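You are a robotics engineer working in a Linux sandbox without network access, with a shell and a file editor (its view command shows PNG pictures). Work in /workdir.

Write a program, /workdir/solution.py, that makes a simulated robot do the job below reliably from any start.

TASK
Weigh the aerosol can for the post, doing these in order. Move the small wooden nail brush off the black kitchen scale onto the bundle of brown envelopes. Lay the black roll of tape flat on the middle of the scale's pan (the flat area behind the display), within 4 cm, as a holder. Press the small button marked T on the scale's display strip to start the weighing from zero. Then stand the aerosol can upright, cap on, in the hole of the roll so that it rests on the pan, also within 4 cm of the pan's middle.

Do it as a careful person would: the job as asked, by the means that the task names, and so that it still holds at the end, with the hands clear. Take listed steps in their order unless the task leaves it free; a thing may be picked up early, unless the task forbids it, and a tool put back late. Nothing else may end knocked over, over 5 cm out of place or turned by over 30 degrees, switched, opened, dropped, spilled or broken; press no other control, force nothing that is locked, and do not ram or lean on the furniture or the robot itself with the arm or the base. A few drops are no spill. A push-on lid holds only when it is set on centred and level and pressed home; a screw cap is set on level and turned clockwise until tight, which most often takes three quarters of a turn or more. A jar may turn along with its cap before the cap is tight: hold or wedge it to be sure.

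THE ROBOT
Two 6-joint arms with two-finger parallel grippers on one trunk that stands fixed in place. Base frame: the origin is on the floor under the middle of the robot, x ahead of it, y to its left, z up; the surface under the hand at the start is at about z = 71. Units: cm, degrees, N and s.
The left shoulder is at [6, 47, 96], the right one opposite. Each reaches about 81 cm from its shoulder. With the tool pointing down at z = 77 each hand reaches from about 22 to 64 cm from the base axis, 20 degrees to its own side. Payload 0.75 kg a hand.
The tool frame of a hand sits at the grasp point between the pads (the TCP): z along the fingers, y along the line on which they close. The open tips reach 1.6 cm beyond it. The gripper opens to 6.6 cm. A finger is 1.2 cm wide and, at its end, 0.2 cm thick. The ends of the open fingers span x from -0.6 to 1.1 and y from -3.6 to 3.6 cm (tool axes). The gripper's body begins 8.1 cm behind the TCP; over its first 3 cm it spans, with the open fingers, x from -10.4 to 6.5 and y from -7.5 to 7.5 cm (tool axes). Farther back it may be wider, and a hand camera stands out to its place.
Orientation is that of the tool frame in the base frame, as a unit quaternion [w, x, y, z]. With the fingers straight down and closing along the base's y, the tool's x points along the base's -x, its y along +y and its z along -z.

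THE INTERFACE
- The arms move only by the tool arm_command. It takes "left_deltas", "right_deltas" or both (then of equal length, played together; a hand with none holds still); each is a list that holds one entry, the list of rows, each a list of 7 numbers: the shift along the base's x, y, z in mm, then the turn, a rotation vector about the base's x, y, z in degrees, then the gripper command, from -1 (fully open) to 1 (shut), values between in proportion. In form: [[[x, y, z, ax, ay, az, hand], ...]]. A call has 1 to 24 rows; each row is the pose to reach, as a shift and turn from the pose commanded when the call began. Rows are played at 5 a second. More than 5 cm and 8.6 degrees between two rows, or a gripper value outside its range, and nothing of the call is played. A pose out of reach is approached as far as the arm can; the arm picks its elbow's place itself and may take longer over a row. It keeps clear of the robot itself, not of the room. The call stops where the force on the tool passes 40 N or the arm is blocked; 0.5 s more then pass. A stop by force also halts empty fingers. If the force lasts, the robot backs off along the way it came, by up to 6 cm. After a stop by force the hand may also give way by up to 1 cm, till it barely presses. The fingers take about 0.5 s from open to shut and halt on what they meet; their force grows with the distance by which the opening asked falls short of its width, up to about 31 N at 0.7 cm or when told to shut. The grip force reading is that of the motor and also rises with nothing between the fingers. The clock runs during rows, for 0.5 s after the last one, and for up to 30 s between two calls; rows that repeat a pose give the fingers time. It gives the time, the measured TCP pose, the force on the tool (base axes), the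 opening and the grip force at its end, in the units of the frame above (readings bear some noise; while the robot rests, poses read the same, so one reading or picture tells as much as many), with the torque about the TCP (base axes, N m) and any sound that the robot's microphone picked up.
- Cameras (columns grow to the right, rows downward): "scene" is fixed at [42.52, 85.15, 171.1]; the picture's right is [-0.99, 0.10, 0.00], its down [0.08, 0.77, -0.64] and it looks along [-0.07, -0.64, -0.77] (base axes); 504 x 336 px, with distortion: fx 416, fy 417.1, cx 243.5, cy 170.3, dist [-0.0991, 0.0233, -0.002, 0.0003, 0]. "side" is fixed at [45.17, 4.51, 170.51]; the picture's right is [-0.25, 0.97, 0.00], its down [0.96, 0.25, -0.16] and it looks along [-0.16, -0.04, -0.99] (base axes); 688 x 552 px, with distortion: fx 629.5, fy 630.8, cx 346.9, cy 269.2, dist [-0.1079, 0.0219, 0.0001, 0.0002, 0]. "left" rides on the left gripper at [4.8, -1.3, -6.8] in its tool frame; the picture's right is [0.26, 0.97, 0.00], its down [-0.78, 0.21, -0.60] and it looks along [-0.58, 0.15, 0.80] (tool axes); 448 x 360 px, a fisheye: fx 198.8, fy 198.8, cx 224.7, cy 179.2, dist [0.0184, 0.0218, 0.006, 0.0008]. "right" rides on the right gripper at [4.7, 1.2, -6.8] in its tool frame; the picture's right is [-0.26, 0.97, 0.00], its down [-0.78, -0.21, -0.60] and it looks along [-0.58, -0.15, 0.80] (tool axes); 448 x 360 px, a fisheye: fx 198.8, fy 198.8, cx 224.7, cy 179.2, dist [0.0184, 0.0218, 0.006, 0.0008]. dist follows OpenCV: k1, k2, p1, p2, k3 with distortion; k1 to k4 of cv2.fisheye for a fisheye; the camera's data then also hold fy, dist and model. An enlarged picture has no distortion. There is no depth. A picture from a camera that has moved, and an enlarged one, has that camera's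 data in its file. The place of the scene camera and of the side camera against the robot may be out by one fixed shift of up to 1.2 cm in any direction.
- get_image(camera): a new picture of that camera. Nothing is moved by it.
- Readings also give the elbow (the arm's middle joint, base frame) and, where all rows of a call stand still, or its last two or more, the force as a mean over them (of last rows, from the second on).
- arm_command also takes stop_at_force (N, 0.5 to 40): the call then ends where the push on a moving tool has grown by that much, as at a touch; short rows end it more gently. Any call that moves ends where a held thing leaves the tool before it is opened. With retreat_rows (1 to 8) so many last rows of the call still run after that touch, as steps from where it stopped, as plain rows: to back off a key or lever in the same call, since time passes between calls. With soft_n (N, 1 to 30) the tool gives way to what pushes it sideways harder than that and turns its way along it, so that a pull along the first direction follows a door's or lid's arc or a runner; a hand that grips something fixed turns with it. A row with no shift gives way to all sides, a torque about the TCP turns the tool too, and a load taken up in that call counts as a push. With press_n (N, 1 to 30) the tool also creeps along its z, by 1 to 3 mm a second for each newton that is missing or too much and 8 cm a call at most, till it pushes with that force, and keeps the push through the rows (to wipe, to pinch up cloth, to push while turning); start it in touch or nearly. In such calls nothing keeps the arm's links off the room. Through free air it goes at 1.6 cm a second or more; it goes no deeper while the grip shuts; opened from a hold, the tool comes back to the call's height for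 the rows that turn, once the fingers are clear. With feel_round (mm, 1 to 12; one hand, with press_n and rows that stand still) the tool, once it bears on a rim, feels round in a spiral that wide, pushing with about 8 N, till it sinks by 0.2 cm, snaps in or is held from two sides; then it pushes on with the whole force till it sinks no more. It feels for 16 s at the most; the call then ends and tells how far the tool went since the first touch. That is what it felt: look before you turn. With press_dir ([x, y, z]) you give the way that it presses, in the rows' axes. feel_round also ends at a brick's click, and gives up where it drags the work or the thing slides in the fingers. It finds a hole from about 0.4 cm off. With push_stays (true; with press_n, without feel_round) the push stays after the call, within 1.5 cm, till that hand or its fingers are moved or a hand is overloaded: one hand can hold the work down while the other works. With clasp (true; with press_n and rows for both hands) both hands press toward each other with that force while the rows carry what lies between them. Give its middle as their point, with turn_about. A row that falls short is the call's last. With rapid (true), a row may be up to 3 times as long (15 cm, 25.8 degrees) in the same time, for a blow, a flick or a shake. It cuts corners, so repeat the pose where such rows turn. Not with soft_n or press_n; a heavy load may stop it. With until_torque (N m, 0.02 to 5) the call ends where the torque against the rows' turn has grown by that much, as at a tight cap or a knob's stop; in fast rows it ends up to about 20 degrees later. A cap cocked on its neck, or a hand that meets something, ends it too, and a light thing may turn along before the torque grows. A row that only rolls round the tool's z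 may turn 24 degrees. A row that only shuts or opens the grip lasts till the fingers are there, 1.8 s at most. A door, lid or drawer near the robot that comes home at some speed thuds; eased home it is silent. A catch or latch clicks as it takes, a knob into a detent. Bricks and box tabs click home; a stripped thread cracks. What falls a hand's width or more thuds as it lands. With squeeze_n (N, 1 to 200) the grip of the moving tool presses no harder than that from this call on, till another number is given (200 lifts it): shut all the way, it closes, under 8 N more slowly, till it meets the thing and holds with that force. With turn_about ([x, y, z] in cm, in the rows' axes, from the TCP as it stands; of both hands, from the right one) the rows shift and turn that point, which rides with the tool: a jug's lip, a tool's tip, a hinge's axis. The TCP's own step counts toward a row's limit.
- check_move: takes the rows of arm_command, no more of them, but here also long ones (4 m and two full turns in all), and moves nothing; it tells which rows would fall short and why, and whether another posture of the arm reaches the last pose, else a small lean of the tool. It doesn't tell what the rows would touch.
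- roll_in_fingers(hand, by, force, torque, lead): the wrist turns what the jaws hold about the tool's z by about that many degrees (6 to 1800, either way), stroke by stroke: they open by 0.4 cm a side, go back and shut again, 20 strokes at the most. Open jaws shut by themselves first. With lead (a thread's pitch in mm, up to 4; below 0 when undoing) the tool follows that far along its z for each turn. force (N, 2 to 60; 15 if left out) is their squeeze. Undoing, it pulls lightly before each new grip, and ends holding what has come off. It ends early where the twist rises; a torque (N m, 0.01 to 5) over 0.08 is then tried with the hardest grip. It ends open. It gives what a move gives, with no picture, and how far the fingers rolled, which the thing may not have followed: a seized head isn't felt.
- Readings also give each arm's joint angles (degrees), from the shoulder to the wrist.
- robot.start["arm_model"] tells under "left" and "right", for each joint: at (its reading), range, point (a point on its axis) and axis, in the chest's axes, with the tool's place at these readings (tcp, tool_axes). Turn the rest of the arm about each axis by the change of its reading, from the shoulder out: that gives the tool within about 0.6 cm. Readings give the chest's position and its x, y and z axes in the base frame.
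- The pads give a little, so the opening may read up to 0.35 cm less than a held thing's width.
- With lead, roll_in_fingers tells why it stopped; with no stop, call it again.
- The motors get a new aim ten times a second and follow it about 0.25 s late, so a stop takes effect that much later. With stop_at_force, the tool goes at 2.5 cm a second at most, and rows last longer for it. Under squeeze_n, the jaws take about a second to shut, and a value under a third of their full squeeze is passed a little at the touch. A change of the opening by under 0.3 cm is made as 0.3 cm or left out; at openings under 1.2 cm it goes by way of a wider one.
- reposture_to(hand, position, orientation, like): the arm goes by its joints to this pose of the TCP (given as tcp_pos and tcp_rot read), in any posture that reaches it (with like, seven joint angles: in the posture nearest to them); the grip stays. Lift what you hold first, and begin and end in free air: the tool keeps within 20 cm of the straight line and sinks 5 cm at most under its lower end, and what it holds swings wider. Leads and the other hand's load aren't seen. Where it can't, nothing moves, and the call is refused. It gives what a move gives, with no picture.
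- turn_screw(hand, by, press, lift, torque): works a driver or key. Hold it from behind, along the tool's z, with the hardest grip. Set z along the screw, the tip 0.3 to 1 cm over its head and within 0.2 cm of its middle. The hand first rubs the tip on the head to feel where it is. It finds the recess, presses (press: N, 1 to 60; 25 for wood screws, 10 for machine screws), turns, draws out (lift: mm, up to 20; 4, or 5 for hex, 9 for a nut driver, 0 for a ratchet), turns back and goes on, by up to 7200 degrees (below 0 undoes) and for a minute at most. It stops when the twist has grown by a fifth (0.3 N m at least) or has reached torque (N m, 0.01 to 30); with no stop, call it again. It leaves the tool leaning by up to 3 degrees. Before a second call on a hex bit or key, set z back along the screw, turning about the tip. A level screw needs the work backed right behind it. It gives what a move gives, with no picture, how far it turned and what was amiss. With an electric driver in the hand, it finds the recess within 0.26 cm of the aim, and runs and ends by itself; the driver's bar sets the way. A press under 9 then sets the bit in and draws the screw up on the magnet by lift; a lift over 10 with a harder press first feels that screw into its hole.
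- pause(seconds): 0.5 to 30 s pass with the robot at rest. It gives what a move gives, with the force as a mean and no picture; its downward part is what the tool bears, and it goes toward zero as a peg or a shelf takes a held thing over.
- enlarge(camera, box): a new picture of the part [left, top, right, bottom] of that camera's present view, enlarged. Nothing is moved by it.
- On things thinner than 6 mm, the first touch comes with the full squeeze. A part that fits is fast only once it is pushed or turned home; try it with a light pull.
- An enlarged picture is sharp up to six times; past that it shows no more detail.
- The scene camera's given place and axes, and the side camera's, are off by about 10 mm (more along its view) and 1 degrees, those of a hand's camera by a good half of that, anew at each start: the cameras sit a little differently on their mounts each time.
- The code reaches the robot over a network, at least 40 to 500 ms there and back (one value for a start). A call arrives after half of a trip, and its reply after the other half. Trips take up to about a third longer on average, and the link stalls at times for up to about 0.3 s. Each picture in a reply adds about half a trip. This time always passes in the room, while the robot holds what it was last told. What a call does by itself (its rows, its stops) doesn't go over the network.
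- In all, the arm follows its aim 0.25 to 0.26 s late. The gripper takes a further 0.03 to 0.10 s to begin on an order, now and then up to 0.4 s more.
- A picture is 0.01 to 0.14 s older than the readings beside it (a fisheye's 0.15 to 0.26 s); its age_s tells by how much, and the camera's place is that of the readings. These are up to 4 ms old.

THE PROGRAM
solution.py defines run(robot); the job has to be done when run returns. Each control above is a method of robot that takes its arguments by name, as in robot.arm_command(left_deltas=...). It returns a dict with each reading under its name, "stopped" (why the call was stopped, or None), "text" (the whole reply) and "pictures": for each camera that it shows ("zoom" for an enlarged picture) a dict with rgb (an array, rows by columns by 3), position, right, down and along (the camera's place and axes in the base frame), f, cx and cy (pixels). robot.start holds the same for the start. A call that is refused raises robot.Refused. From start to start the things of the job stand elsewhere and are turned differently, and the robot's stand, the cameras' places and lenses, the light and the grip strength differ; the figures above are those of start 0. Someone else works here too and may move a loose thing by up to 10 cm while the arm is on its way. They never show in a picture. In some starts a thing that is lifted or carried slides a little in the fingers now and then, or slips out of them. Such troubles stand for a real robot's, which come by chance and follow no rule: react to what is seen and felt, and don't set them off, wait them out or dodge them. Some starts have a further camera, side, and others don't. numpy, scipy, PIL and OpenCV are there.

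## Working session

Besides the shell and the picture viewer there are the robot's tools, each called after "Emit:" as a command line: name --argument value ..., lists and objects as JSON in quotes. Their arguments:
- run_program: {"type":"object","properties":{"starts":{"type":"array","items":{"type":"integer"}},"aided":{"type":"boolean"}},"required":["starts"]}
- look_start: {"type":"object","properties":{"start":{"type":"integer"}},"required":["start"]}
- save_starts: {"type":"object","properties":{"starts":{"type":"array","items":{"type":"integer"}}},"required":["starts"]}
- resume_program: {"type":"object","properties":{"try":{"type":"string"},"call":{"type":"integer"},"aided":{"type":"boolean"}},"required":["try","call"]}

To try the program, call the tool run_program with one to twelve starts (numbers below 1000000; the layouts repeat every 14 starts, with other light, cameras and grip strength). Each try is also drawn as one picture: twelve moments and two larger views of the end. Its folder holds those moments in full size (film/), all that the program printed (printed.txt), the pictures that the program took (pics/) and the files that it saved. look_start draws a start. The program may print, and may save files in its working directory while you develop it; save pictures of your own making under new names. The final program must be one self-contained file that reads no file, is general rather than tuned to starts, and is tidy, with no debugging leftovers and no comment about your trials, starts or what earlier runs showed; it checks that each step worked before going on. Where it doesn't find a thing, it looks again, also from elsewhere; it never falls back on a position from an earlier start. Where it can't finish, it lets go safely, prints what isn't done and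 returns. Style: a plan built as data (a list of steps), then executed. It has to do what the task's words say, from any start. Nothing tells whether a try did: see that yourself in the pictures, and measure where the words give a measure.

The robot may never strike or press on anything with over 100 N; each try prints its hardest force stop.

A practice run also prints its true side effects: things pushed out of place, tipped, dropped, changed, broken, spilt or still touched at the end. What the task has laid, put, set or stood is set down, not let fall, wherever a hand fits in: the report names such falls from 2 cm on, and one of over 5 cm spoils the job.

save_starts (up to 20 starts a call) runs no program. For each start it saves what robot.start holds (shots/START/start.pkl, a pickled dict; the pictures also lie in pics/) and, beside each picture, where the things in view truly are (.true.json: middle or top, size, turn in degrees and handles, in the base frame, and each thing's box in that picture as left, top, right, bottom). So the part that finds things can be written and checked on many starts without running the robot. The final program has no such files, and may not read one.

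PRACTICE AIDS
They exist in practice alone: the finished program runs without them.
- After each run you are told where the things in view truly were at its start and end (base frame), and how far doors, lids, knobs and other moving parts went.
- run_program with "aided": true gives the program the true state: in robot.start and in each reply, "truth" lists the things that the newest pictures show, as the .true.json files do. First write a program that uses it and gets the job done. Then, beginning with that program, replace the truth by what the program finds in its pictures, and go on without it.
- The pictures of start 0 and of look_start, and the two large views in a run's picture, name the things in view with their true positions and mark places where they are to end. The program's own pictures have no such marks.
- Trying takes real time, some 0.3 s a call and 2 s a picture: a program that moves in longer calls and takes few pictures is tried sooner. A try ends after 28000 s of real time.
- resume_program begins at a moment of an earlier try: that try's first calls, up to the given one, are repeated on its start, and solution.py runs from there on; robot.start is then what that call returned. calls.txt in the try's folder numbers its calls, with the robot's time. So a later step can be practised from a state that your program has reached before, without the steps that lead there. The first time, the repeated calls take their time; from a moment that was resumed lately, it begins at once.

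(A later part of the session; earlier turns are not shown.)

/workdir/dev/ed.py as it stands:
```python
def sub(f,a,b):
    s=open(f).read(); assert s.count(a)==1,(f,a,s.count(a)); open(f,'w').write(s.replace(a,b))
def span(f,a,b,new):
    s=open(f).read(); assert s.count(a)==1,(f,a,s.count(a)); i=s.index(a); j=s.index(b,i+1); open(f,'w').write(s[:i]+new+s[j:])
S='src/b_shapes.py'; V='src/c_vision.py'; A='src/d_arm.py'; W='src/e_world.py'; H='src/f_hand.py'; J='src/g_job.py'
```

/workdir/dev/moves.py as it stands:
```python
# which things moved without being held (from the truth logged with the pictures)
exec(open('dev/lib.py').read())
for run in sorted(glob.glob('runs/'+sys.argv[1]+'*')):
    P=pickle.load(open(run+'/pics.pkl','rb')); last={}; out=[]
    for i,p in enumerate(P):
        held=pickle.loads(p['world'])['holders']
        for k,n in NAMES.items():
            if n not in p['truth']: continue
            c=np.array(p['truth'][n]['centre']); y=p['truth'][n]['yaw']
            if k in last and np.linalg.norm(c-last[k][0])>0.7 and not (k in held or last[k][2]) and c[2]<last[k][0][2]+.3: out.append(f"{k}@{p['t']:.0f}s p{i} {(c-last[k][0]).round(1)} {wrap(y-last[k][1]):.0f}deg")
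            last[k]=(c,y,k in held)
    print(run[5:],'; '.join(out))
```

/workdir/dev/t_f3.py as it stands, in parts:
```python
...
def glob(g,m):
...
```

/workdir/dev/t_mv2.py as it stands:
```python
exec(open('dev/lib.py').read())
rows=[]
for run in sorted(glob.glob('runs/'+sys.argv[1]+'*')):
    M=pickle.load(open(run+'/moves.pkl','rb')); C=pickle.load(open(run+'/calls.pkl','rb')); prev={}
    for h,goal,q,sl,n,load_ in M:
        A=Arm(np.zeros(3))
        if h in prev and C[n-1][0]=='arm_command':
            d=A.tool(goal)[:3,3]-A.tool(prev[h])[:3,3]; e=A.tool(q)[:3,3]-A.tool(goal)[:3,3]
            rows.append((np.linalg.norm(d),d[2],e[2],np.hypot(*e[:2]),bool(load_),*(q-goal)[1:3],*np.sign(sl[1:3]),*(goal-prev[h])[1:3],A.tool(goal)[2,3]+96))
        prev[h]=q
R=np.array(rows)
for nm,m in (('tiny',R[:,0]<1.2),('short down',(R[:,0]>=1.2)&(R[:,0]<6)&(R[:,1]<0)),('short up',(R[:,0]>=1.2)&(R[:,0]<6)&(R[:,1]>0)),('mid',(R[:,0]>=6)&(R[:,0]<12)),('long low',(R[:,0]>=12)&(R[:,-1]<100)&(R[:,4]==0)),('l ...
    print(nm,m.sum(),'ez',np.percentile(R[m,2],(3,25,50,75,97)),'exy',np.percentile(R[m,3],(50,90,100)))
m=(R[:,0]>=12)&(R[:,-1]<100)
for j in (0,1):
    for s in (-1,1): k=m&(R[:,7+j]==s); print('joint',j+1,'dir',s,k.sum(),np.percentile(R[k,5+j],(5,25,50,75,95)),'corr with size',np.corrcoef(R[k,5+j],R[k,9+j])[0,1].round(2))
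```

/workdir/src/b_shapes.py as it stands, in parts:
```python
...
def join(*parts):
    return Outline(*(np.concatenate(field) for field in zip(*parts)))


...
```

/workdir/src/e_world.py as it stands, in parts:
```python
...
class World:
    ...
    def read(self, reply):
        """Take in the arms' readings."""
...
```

Emit:
run_program --starts '[16,27,28,29,30,31,32,33,34,35,36,37]' --aided true

```text
start 16: the program ran to its end; ended at 188 s after 138 calls; force stops 0; side effects: none; picture: runs/013_start16/film.png
truly, at the start (base frame, cm): nail brush middle [43.5, -3.1, 74.5], turned 95.0 degrees; bundle of envelopes middle [53.3, 22.5, 71.7], turned -109.0 degrees; duct tape middle [41.4, -29.4, 73.4], turned 97.0 degrees; kitchen scale pan top [48.8, 0.0, 72.8], turned -90.0 degrees; kitchen scale tare button middle [38.4, -5.5, 72.9], slid to -0.0 (shut 0.0, open 0.2); air freshener can middle [69.4, -17.2, 80.7], turned 128.0 degrees; lid middle [69.4, -17.2, 90.0], turned 128.0 degrees; kitchen scale middle [47.0, 0.0, 71.9], turned -90.0 degrees; front short carton flap middle [82.5, -27.1, 85.5], turned to -0.0 degrees (shut 0.0, open 160.0)
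truly, at the end (base frame, cm): nail brush middle [53.5, 22.4, 74.1], turned 120.0 degrees; bundle of envelopes middle [53.4, 22.5, 71.7], turned -109.0 degrees; duct tape middle [48.6, -0.3, 75.2], turned 80.0 degrees; kitchen scale pan top [48.8, 0.0, 72.8], turned -90.0 degrees; kitchen scale tare button middle [38.4, -5.5, 72.9], slid to -0.0 (shut 0.0, open 0.2); air freshener can middle [48.7, -0.1, 82.5], turned 147.0 degrees
truly, parts that move: kitchen scale tare button slides from 0 (shut) to 2 (open) mm: -0 at the start, -0 to 1.2 on the way, -0 at the end; front short carton flap turns from 0 (shut) to 160 (open) degrees: -0 at the start, -0 to -0 on the way, -0 at the end; shoe box lid turns from 0 (shut) to 165 (open) degrees: -0 at the start, -0 to -0 on the way, -0 at the end; left long carton flap turns from 0 (shut) to 160 (open) degrees: 0 at the start, 0 to 0 on the way, 0 at the end; right long carton flap turns from 0 (shut) to 160 (open) degrees: 0 at the start, 0 to 0 on the way, 0 at the end
t 186.7 cpu 31 calls 138 pics 77 troubles 0

start 27: the program ran to its end; ended at 231 s after 133 calls; force stops 0; side effects: none; picture: runs/013_start27/film.png
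truly, at the start (base frame, cm): nail brush middle [42.5, 2.6, 74.5], turned 94.0 degrees; bundle of envelopes middle [59.0, 32.4, 71.7], turned -12.0 degrees; duct tape middle [45.2, -20.4, 73.4], turned -56.0 degrees; kitchen scale pan top [48.8, 5.0, 72.8], turned -90.0 degrees; kitchen scale tare button middle [38.4, -0.5, 72.9], slid to -0.0 (shut 0.0, open 0.2); air freshener can middle [60.7, -18.3, 80.7], turned -110.0 degrees; kitchen scale middle [47.0, 5.0, 71.9], turned -90.0 degrees; lid middle [60.7, -18.3, 90.0], turned -110.0 degrees
truly, at the end (base frame, cm): nail brush middle [59.5, 32.3, 74.1], turned 151.0 degrees; bundle of envelopes middle [59.0, 32.4, 71.7], turned -12.0 degrees; duct tape middle [48.6, 4.9, 75.2], turned -93.0 degrees; kitchen scale pan top [48.8, 5.0, 72.8], turned -90.0 degrees; kitchen scale tare button middle [38.4, -0.5, 72.9], slid to -0.0 (shut 0.0, open 0.2); air freshener can middle [48.7, 5.0, 82.5], turned -85.0 degrees; lid middle [48.7, 5.0, 91.8], turned -85.0 degrees
truly, parts that move: kitchen scale tare button slides from 0 (shut) to 2 (open) mm: -0 at the start, -0 to 2 on the way, -0 at the end; shoe box lid turns from 0 (shut) to 165 (open) degrees: -0 at the start, -0 to -0 on the way, -0 at the end; left long carton flap turns from 0 (shut) to 160 (open) degrees: 0 at the start, 0 to 0 on the way, 0 at the end; right long carton flap turns from 0 (shut) to 160 (open) degrees: 0 at the start, 0 to 0 on the way, 0 at the end; front short carton flap turns from 0 (shut) to 160 (open) degrees: -0 at the start, -0 to -0 on the way, -0 at the end
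t 228.8 cpu 28 calls 133 pics 72 troubles 0

start 28: the program ran to its end; ended at 185 s after 134 calls; force stops 0; side effects: none; picture: runs/013_start28/film.png
truly, at the start (base frame, cm): nail brush middle [38.5, 4.0, 74.5], turned -89.0 degrees; bundle of envelopes middle [46.2, 25.5, 71.7], turned -135.0 degrees; duct tape middle [36.6, -27.3, 73.4], turned -4.0 degrees; kitchen scale pan top [43.8, 0.0, 72.8], turned -90.0 degrees; kitchen scale tare button middle [33.4, -5.5, 72.9], slid to -0.0 (shut 0.0, open 0.2); air freshener can middle [52.4, -18.9, 80.7], turned 127.0 degrees; lid middle [52.4, -18.9, 90.0], turned 127.0 degrees; kitchen scale middle [42.0, 0.0, 71.9], turned -90.0 degrees; front short carton flap middle [77.5, -27.1, 85.5], turned to -0.0 degrees (shut 0.0, open 160.0)
truly, at the end (base frame, cm): nail brush middle [46.4, 25.5, 74.1], turned -49.0 degrees; bundle of envelopes middle [46.4, 25.4, 71.7], turned -135.0 degrees; duct tape middle [43.9, -0.2, 75.2], turned -37.0 degrees; kitchen scale pan top [43.8, 0.0, 72.8], turned -90.0 degrees; kitchen scale tare button middle [33.4, -5.5, 72.9], slid to -0.0 (shut 0.0, open 0.2); air freshener can middle [43.9, 0.0, 82.5], turned 151.0 degrees
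truly, parts that move: kitchen scale tare button slides from 0 (shut) to 2 (open) mm: -0 at the start, -0 to 1.1 on the way, -0 at the end; front short carton flap turns from 0 (shut) to 160 (open) degrees: -0 at the start, -0 to -0 on the way, -0 at the end; shoe box lid turns from 0 (shut) to 165 (open) degrees: -0 at the start, -0 to -0 on the way, -0 at the end; left long carton flap turns from 0 (shut) to 160 (open) degrees: 0 at the start, 0 to 0 on the way, 0 at the end; right long carton flap turns from 0 (shut) to 160 (open) degrees: 0 at the start, 0 to 0 on the way, 0 at the end
t 184.3 cpu 28 calls 134 pics 72 troubles 0

start 29: the program ran to its end; ended at 179 s after 130 calls; force stops 0; side effects: none; picture: runs/013_start29/film.png
truly, at the start (base frame, cm): nail brush middle [37.7, 5.4, 74.5], turned -168.0 degrees; bundle of envelopes middle [40.1, 36.8, 71.7], turned 77.0 degrees; duct tape middle [28.4, -30.7, 73.4], turned 110.0 degrees; kitchen scale pan top [38.8, 0.0, 72.8], turned -90.0 degrees; kitchen scale tare button middle [28.4, -5.5, 72.9], slid to -0.0 (shut 0.0, open 0.2); air freshener can middle [47.1, -24.1, 80.7], turned -172.0 degrees; lid middle [47.1, -24.1, 90.0], turned -172.0 degrees; kitchen scale middle [37.0, 0.0, 71.9], turned -90.0 degrees
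truly, at the end (base frame, cm): nail brush middle [40.2, 36.8, 74.1], turned 180.0 degrees; bundle of envelopes middle [40.2, 36.8, 71.7], turned 77.0 degrees; duct tape middle [38.6, 0.2, 75.2], turned 68.0 degrees; kitchen scale pan top [38.8, 0.0, 72.8], turned -90.0 degrees; kitchen scale tare button middle [28.4, -5.5, 72.9], slid to -0.0 (shut 0.0, open 0.2); air freshener can middle [38.5, 0.2, 82.5], turned -143.0 degrees; lid middle [38.5, 0.2, 91.8], turned -143.0 degrees
truly, parts that move: kitchen scale tare button slides from 0 (shut) to 2 (open) mm: -0 at the start, -0 to 0.9 on the way, -0 at the end; shoe box lid turns from 0 (shut) to 165 (open) degrees: -0 at the start, -0 to -0 on the way, -0 at the end; front short carton flap turns from 0 (shut) to 160 (open) degrees: -0 at the start, -0 to -0 on the way, -0 at the end; left long carton flap turns from 0 (shut) to 160 (open) degrees: 0 at the start, 0 to 0 on the way, 0 at the end; right long carton flap turns from 0 (shut) to 160 (open) degrees: 0 at the start, 0 to 0 on the way, 0 at the end
t 178.4 cpu 28 calls 130 pics 72 troubles 0

start 30: the program ran to its end; ended at 209 s after 146 calls; force stops 0; side effects: none; picture: runs/013_start30/film.png
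truly, at the start (base frame, cm): nail brush middle [43.5, -3.1, 74.5], turned 95.0 degrees; bundle of envelopes middle [53.3, 22.5, 71.7], turned -109.0 degrees; duct tape middle [41.4, -29.4, 73.4], turned 97.0 degrees; kitchen scale pan top [48.8, 0.0, 72.8], turned -90.0 degrees; kitchen scale tare button middle [38.4, -5.5, 72.9], slid to -0.0 (shut 0.0, open 0.2); air freshener can middle [69.4, -17.2, 80.7], turned 129.0 degrees; kitchen scale middle [47.0, 0.0, 71.9], turned -90.0 degrees; lid middle [69.4, -17.2, 90.0], turned 129.0 degrees
truly, at the end (base frame, cm): nail brush middle [53.7, 22.5, 74.1], turned 130.0 degrees; bundle of envelopes middle [53.4, 22.5, 71.7], turned -109.0 degrees; duct tape middle [48.7, 0.1, 75.2], turned 62.0 degrees; kitchen scale pan top [48.8, 0.0, 72.8], turned -90.0 degrees; kitchen scale tare button middle [38.4, -5.5, 72.9], slid to -0.0 (shut 0.0, open 0.2); air freshener can middle [48.7, 0.3, 82.5], turned 149.0 degrees
truly, parts that move: kitchen scale tare button slides from 0 (shut) to 2 (open) mm: -0 at the start, -0 to 1.5 on the way, -0 at the end; shoe box lid turns from 0 (shut) to 165 (open) degrees: -0 at the start, -0 to -0 on the way, -0 at the end; front short carton flap turns from 0 (shut) to 160 (open) degrees: -0 at the start, -0 to -0 on the way, -0 at the end; left long carton flap turns from 0 (shut) to 160 (open) degrees: 0 at the start, 0 to 0 on the way, 0 at the end; right long carton flap turns from 0 (shut) to 160 (open) degrees: 0 at the start, 0 to 0 on the way, 0 at the end
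t 208.1 cpu 33 calls 146 pics 82 troubles 0

start 31: the program ran to its end; ended at 240 s after 134 calls; force stops 0; side effects: none; picture: runs/013_start31/film.png
truly, at the start (base frame, cm): nail brush middle [47.3, 6.7, 74.5], turned 18.0 degrees; bundle of envelopes middle [60.0, 30.1, 71.7], turned 178.0 degrees; duct tape middle [39.5, -22.8, 73.4], turned 126.0 degrees; kitchen scale pan top [48.8, 5.0, 72.8], turned -90.0 degrees; kitchen scale tare button middle [38.4, -0.5, 72.9], slid to -0.0 (shut 0.0, open 0.2); air freshener can middle [62.7, -19.8, 80.7], turned -17.0 degrees; lid middle [62.7, -19.8, 90.0], turned -17.0 degrees; kitchen scale middle [47.0, 5.0, 71.9], turned -90.0 degrees
truly, at the end (base frame, cm): nail brush middle [60.2, 30.0, 74.1], turned 11.0 degrees; bundle of envelopes middle [60.0, 30.1, 71.7], turned 178.0 degrees; duct tape middle [49.0, 4.2, 75.2], turned 58.0 degrees; kitchen scale pan top [48.8, 5.0, 72.8], turned -90.0 degrees; kitchen scale tare button middle [38.4, -0.5, 72.9], slid to -0.0 (shut 0.0, open 0.2); air freshener can middle [49.0, 4.4, 82.5], turned 5.0 degrees
truly, parts that move: kitchen scale tare button slides from 0 (shut) to 2 (open) mm: -0 at the start, -0 to 1.9 on the way, -0 at the end; shoe box lid turns from 0 (shut) to 165 (open) degrees: -0 at the start, -0 to -0 on the way, -0 at the end; front short carton flap turns from 0 (shut) to 160 (open) degrees: -0 at the start, -0 to -0 on the way, -0 at the end; left long carton flap turns from 0 (shut) to 160 (open) degrees: 0 at the start, 0 to 0 on the way, 0 at the end; right long carton flap turns from 0 (shut) to 160 (open) degrees: 0 at the start, 0 to 0 on the way, 0 at the end
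t 238.2 cpu 27 calls 134 pics 72 troubles 0

start 32: the program ran to its end; ended at 208 s after 131 calls; force stops 0; side effects: none; picture: runs/013_start32/film.png
truly, at the start (base frame, cm): nail brush middle [38.8, 10.2, 74.5], turned 14.0 degrees; bundle of envelopes middle [48.3, 31.0, 71.7], turned -159.0 degrees; duct tape middle [33.6, -15.2, 73.4], turned 30.0 degrees; kitchen scale pan top [43.8, 5.0, 72.8], turned -90.0 degrees; kitchen scale tare button middle [33.4, -0.5, 72.9], slid to -0.0 (shut 0.0, open 0.2); air freshener can middle [56.4, -16.1, 80.7], turned 44.0 degrees; lid middle [56.4, -16.1, 90.0], turned 44.0 degrees; kitchen scale middle [42.0, 5.0, 71.9], turned -90.0 degrees; front short carton flap middle [77.5, -22.1, 85.5], turned to -0.0 degrees (shut 0.0, open 160.0)
truly, at the end (base frame, cm): nail brush middle [48.1, 30.9, 74.1], turned 19.0 degrees; bundle of envelopes middle [48.3, 31.0, 71.7], turned -159.0 degrees; duct tape middle [43.9, 4.4, 75.2], turned -12.0 degrees; kitchen scale pan top [43.8, 5.0, 72.8], turned -90.0 degrees; kitchen scale tare button middle [33.4, -0.5, 72.9], slid to -0.0 (shut 0.0, open 0.2); air freshener can middle [43.8, 4.4, 82.5], turned 67.0 degrees; lid middle [43.8, 4.4, 91.8], turned 67.0 degrees
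truly, parts that move: kitchen scale tare button slides from 0 (shut) to 2 (open) mm: -0 at the start, -0 to 1.7 on the way, -0 at the end; front short carton flap turns from 0 (shut) to 160 (open) degrees: -0 at the start, -0 to -0 on the way, -0 at the end; shoe box lid turns from 0 (shut) to 165 (open) degrees: -0 at the start, -0 to -0 on the way, -0 at the end; left long carton flap turns from 0 (shut) to 160 (open) degrees: 0 at the start, 0 to 0 on the way, 0 at the end; right long carton flap turns from 0 (shut) to 160 (open) degrees: 0 at the start, 0 to 0 on the way, 0 at the end
t 206.4 cpu 29 calls 131 pics 72 troubles 0

start 33: the program ran to its end; ended at 189 s after 132 calls; force stops 0; side effects: none; picture: runs/013_start33/film.png
truly, at the start (base frame, cm): nail brush middle [38.7, -6.6, 74.5], turned 131.0 degrees; bundle of envelopes middle [44.9, 33.4, 71.7], turned 86.0 degrees; duct tape middle [33.6, -20.9, 73.4], turned -95.0 degrees; kitchen scale pan top [43.8, -5.0, 72.8], turned -90.0 degrees; kitchen scale tare button middle [33.4, -10.5, 72.9], slid to -0.0 (shut 0.0, open 0.2); air freshener can middle [60.5, -24.8, 80.7], turned 2.0 degrees; lid middle [60.5, -24.8, 90.0], turned 2.0 degrees; kitchen scale middle [42.0, -5.0, 71.9], turned -90.0 degrees; front short carton flap middle [77.5, -32.1, 85.5], turned to -0.0 degrees (shut 0.0, open 160.0)
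truly, at the end (base frame, cm): nail brush middle [45.0, 33.3, 74.1], turned -150.0 degrees; bundle of envelopes middle [45.0, 33.3, 71.7], turned 86.0 degrees; duct tape middle [43.5, -4.9, 75.2], turned -116.0 degrees; kitchen scale pan top [43.8, -5.0, 72.8], turned -90.0 degrees; kitchen scale tare button middle [33.4, -10.5, 72.9], slid to -0.0 (shut 0.0, open 0.2); air freshener can middle [43.4, -4.7, 82.5], turned 28.0 degrees
truly, parts that move: kitchen scale tare button slides from 0 (shut) to 2 (open) mm: -0 at the start, -0 to 0.8 on the way, -0 at the end; front short carton flap turns from 0 (shut) to 160 (open) degrees: -0 at the start, -0 to -0 on the way, -0 at the end; left long carton flap turns from 0 (shut) to 160 (open) degrees: 0 at the start, 0 to 0 on the way, 0 at the end; right long carton flap turns from 0 (shut) to 160 (open) degrees: 0 at the start, 0 to 0 on the way, 0 at the end
t 188.1 cpu 29 calls 132 pics 72 troubles 0

start 34: the program ran to its end; ended at 218 s after 158 calls; force stops 0; side effects: none; picture: runs/013_start34/film.png
truly, at the start (base frame, cm): nail brush middle [47.4, 9.7, 74.5], turned -7.0 degrees; bundle of envelopes middle [63.2, 28.8, 71.7], turned 59.0 degrees; duct tape middle [45.4, -16.5, 73.4], turned 50.0 degrees; kitchen scale pan top [48.8, 5.0, 72.8], turned -90.0 degrees; kitchen scale tare button middle [38.4, -0.5, 72.9], slid to -0.0 (shut 0.0, open 0.2); air freshener can middle [67.5, -17.7, 80.7], turned 9.0 degrees; lid middle [67.5, -17.7, 90.0], turned 9.0 degrees; kitchen scale middle [47.0, 5.0, 71.9], turned -90.0 degrees; front short carton flap middle [82.5, -22.1, 85.5], turned to -0.0 degrees (shut 0.0, open 160.0)
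truly, at the end (base frame, cm): nail brush middle [63.2, 28.7, 74.1], turned 2.0 degrees; bundle of envelopes middle [63.2, 28.8, 71.7], turned 59.0 degrees; duct tape middle [48.8, 4.8, 75.2], turned -14.0 degrees; kitchen scale tare button middle [38.4, -0.5, 72.9], slid to -0.0 (shut 0.0, open 0.2); air freshener can middle [48.6, 4.9, 82.5], turned 37.0 degrees; lid middle [48.6, 4.9, 91.8], turned 37.0 degrees
truly, parts that move: kitchen scale tare button slides from 0 (shut) to 2 (open) mm: -0 at the start, -0 to 1.6 on the way, -0 at the end; front short carton flap turns from 0 (shut) to 160 (open) degrees: -0 at the start, -0 to -0 on the way, -0 at the end; shoe box lid turns from 0 (shut) to 165 (open) degrees: -0 at the start, -0 to -0 on the way, -0 at the end; left long carton flap turns from 0 (shut) to 160 (open) degrees: 0 at the start, 0 to 0 on the way, 0 at the end; right long carton flap turns from 0 (shut) to 160 (open) degrees: 0 at the start, 0 to 0 on the way, 0 at the end
Trouble: the left hand was stopped in row 8 (left hand): the held thing left the tool; the commanded pose is now the measured one
t 217.6 cpu 33 calls 158 pics 86 troubles 1

start 35: the program ran to its end; ended at 194 s after 132 calls; force stops 0; side effects: none; picture: runs/013_start35/film.png
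truly, at the start (base frame, cm): nail brush middle [36.1, -2.3, 74.5], turned -77.0 degrees; bundle of envelopes middle [49.7, 18.8, 71.7], turned 23.0 degrees; duct tape middle [39.6, -25.2, 73.4], turned 40.0 degrees; kitchen scale pan top [43.8, -5.0, 72.8], turned -90.0 degrees; kitchen scale tare button middle [33.4, -10.5, 72.9], slid to -0.0 (shut 0.0, open 0.2); air freshener can middle [60.7, -25.3, 80.7], turned 71.0 degrees; lid middle [60.7, -25.3, 90.0], turned 71.0 degrees; kitchen scale middle [42.0, -5.0, 71.9], turned -90.0 degrees; front short carton flap middle [77.5, -32.1, 85.5], turned to -0.0 degrees (shut 0.0, open 160.0)
truly, at the end (base frame, cm): nail brush middle [49.8, 18.7, 74.1], turned -40.0 degrees; bundle of envelopes middle [49.7, 18.8, 71.7], turned 23.0 degrees; duct tape middle [43.9, -4.9, 75.2], turned 20.0 degrees; kitchen scale pan top [43.8, -5.0, 72.8], turned -90.0 degrees; kitchen scale tare button middle [33.4, -10.5, 72.9], slid to -0.0 (shut 0.0, open 0.2); air freshener can middle [44.0, -4.6, 82.5], turned 100.0 degrees
truly, parts that move: kitchen scale tare button slides from 0 (shut) to 2 (open) mm: -0 at the start, -0 to 1.7 on the way, -0 at the end; front short carton flap turns from 0 (shut) to 160 (open) degrees: -0 at the start, -0 to -0 on the way, -0 at the end; shoe box lid turns from 0 (shut) to 165 (open) degrees: -0 at the start, -0 to -0 on the way, -0 at the end; left long carton flap turns from 0 (shut) to 160 (open) degrees: 0 at the start, 0 to 0 on the way, 0 at the end; right long carton flap turns from 0 (shut) to 160 (open) degrees: 0 at the start, 0 to 0 on the way, 0 at the end
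t 192.8 cpu 28 calls 132 pics 72 troubles 0

start 36: the program ran to its end; ended at 198 s after 136 calls; force stops 0; side effects: none; picture: runs/013_start36/film.png
truly, at the start (base frame, cm): nail brush middle [45.3, 1.2, 74.5], turned -21.0 degrees; bundle of envelopes middle [57.8, 19.1, 71.7], turned 177.0 degrees; duct tape middle [35.1, -31.2, 73.4], turned -15.0 degrees; kitchen scale pan top [43.8, 0.0, 72.8], turned -90.0 degrees; kitchen scale tare button middle [33.4, -5.5, 72.9], slid to -0.0 (shut 0.0, open 0.2); air freshener can middle [46.5, -27.5, 80.7], turned 0.0 degrees; lid middle [46.5, -27.5, 90.0], turned 0.0 degrees; kitchen scale middle [42.0, 0.0, 71.9], turned -90.0 degrees; front short carton flap middle [77.5, -27.1, 85.5], turned to -0.0 degrees (shut 0.0, open 160.0)
truly, at the end (base frame, cm): nail brush middle [58.0, 19.1, 74.1], turned -8.0 degrees; bundle of envelopes middle [57.8, 19.1, 71.7], turned 177.0 degrees; duct tape middle [43.7, -0.3, 75.2], turned 68.0 degrees; kitchen scale pan top [43.8, 0.0, 72.8], turned -90.0 degrees; kitchen scale tare button middle [33.4, -5.5, 72.9], slid to -0.0 (shut 0.0, open 0.2); air freshener can middle [43.5, 0.1, 82.5], turned 24.0 degrees
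truly, parts that move: kitchen scale tare button slides from 0 (shut) to 2 (open) mm: -0 at the start, -0 to 1.8 on the way, -0 at the end; front short carton flap turns from 0 (shut) to 160 (open) degrees: -0 at the start, -0 to -0 on the way, -0 at the end; shoe box lid turns from 0 (shut) to 165 (open) degrees: -0 at the start, -0 to -0 on the way, -0 at the end
t 196.9 cpu 29 calls 136 pics 72 troubles 0

start 37: the program ran to its end; ended at 206 s after 156 calls; force stops 0; side effects: none; picture: runs/013_start37/film.png
truly, at the start (base frame, cm): nail brush middle [49.4, 0.6, 74.5], turned 175.0 degrees; bundle of envelopes middle [41.3, 21.3, 71.7], turned -56.0 degrees; duct tape middle [32.6, -22.1, 73.4], turned -161.0 degrees; kitchen scale pan top [43.8, -5.0, 72.8], turned -90.0 degrees; kitchen scale tare button middle [33.4, -10.5, 72.9], slid to -0.0 (shut 0.0, open 0.2); air freshener can middle [47.1, -31.0, 80.7], turned 138.0 degrees; lid middle [47.1, -31.0, 90.0], turned 138.0 degrees; kitchen scale middle [42.0, -5.0, 71.9], turned -90.0 degrees; front short carton flap middle [77.5, -32.1, 85.5], turned to -0.0 degrees (shut 0.0, open 160.0)
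truly, at the end (base frame, cm): nail brush middle [41.3, 21.3, 74.1], turned -100.0 degrees; bundle of envelopes middle [41.4, 21.3, 71.7], turned -56.0 degrees; duct tape middle [43.7, -4.9, 75.2], turned -130.0 degrees; kitchen scale pan top [43.8, -5.0, 72.8], turned -90.0 degrees; kitchen scale tare button middle [33.4, -10.5, 72.9], slid to -0.0 (shut 0.0, open 0.2); air freshener can middle [43.7, -4.7, 82.5], turned 168.0 degrees
truly, parts that move: kitchen scale tare button slides from 0 (shut) to 2 (open) mm: -0 at the start, -0 to 0.9 on the way, -0 at the end; front short carton flap turns from 0 (shut) to 160 (open) degrees: -0 at the start, -0 to -0 on the way, -0 at the end; shoe box lid turns from 0 (shut) to 165 (open) degrees: -0 at the start, -0 to -0 on the way, -0 at the end
Trouble: the right hand was stopped in row 7 (right hand): the held thing left the tool; the commanded pose is now the measured one
t 204.9 cpu 34 calls 156 pics 84 troubles 1
```

```bash
cd /workdir
cat > dev/rep.py <<'EOF'
# compact batch report: step sequence, finds, troubles, biggest belief errors
import sys,glob,re,pickle
import numpy as np
for run in sorted(glob.glob('runs/'+sys.argv[1]+'*')):
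    L=open(run+'/log.txt').read().split('\n'); seq=[]
    for l in L:
        w=l.split()
        if '====' in l: seq.append({'prepare':'P','tare':'T','withdraw':'W'}.get(w[2],w[-1][0]))
        elif '== find' in l: seq.append('f('+w[-1][:2]+')')
        elif '== survey' in l and seq and seq[-1]=='s': seq.append('s')
        elif '== spot_from' in l: seq.append('A')
        elif 'TROUBLE' in l: seq.append('!')
        elif ' flip ' in l: seq.append('~')
        elif 'DISPLAY False' in l: seq.append('D-')
    print(run[5:],' '.join(seq))
EOF
python3 dev/rep.py 013; python3 dev/moves.py 013 | grep @; python3 dev/slides.py 013 | cut -c1-250; python3 dev/t_mv2.py 013 | head -6
```

```text
013_start16 P b t T c ~ W
013_start27 P b t T c ~ W
013_start28 P b t T c ~ W
013_start29 P b t T c ~ W
013_start30 P b t T c ~ W
013_start31 P b t T c ~ W
013_start32 P b t T c ~ W
013_start33 P b t T c ~ W
013_start34 P b ! f(br) b t T c ~ W
013_start35 P b t T c ~ W
013_start36 P b t T c ~ W
013_start37 P b t ! f(ta) t T c ~ W
013_start16 tape@64s p25 [4.9 5.7 0. ] 3deg
013_start34 brush@32s p15 [-4.8 -4.4  0. ] 0deg
013_start16 tape#67 t+8 [-0.6  0.8  0.2] tilt 1->2
013_start27 brush#36 t+11 [ 0.3 -0.1 -0.6] tilt 0->2; can#108 t+12 [-0.1  0.  -0.7] tilt 1->1
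013_start28 brush#38 t+8 [ 0.1 -0.  -0.1] tilt 0->5; brush#40 t+11 [-0.1 -0.   0. ] tilt 5->1
013_start29 brush#36 t+9 [ 0.4  0.6 -0. ] tilt 1->2
013_start30 brush#37 t+9 [-0.1 -0.4  0.4] tilt 0->2; tape#76 t+9 [-0.4  1.   0.5] tilt 0->2
013_start31 tape#63 t+12 [ 0.3 -0.4 -0.4] tilt 2->3
013_start32 brush#36 t+9 [-0.3 -0.6  0. ] tilt 0->2
013_start33 brush#37 t+10 [1.3 0.3 0.4] tilt 0->2; can#102 t+4 [-0.4 -0.3 -2.5] tilt 0->2
013_start34 brush OUT#41 t+3; brush#61 t+9 [-0.1 -0.3 -0. ] tilt 1->5; tape#84 t+3 [ 0.1  0.5 -0.2] tilt 0->9; tape#88 t+9 [ 0.5 -0.5 -0.2] tilt 9->4; can#129 t+4 [-0.2 -0.1 -3.4] tilt 0->1
013_start35 
013_start36 tape#62 t+10 [-0.4  0.1  0.4] tilt 0->2
013_start37 tape OUT#62 t+7; tape#84 t+7 [ 0.4  0.3 -0. ] tilt 11->2
tiny 42 ez [-0.21 -0.07  0.04  0.12  0.27] exy [0.13 0.26 0.35]
short down 227 ez [-0.33 -0.11  0.01  0.17  0.52] exy [0.14 0.31 0.54]
short up 40 ez [-0.54 -0.33 -0.23 -0.01  0.4 ] exy [0.18 0.39 0.51]
mid 77 ez [-1.29 -0.21  0.1   0.34  0.72] exy [0.29 0.54 0.73]
long low 49 ez [-1.08 -0.69 -0.46 -0.12  0.62] exy [0.6  1.78 2.11]
long load 35 ez [-1.15 -0.51 -0.14  0.28  0.83] exy [0.43 0.69 0.79]
```

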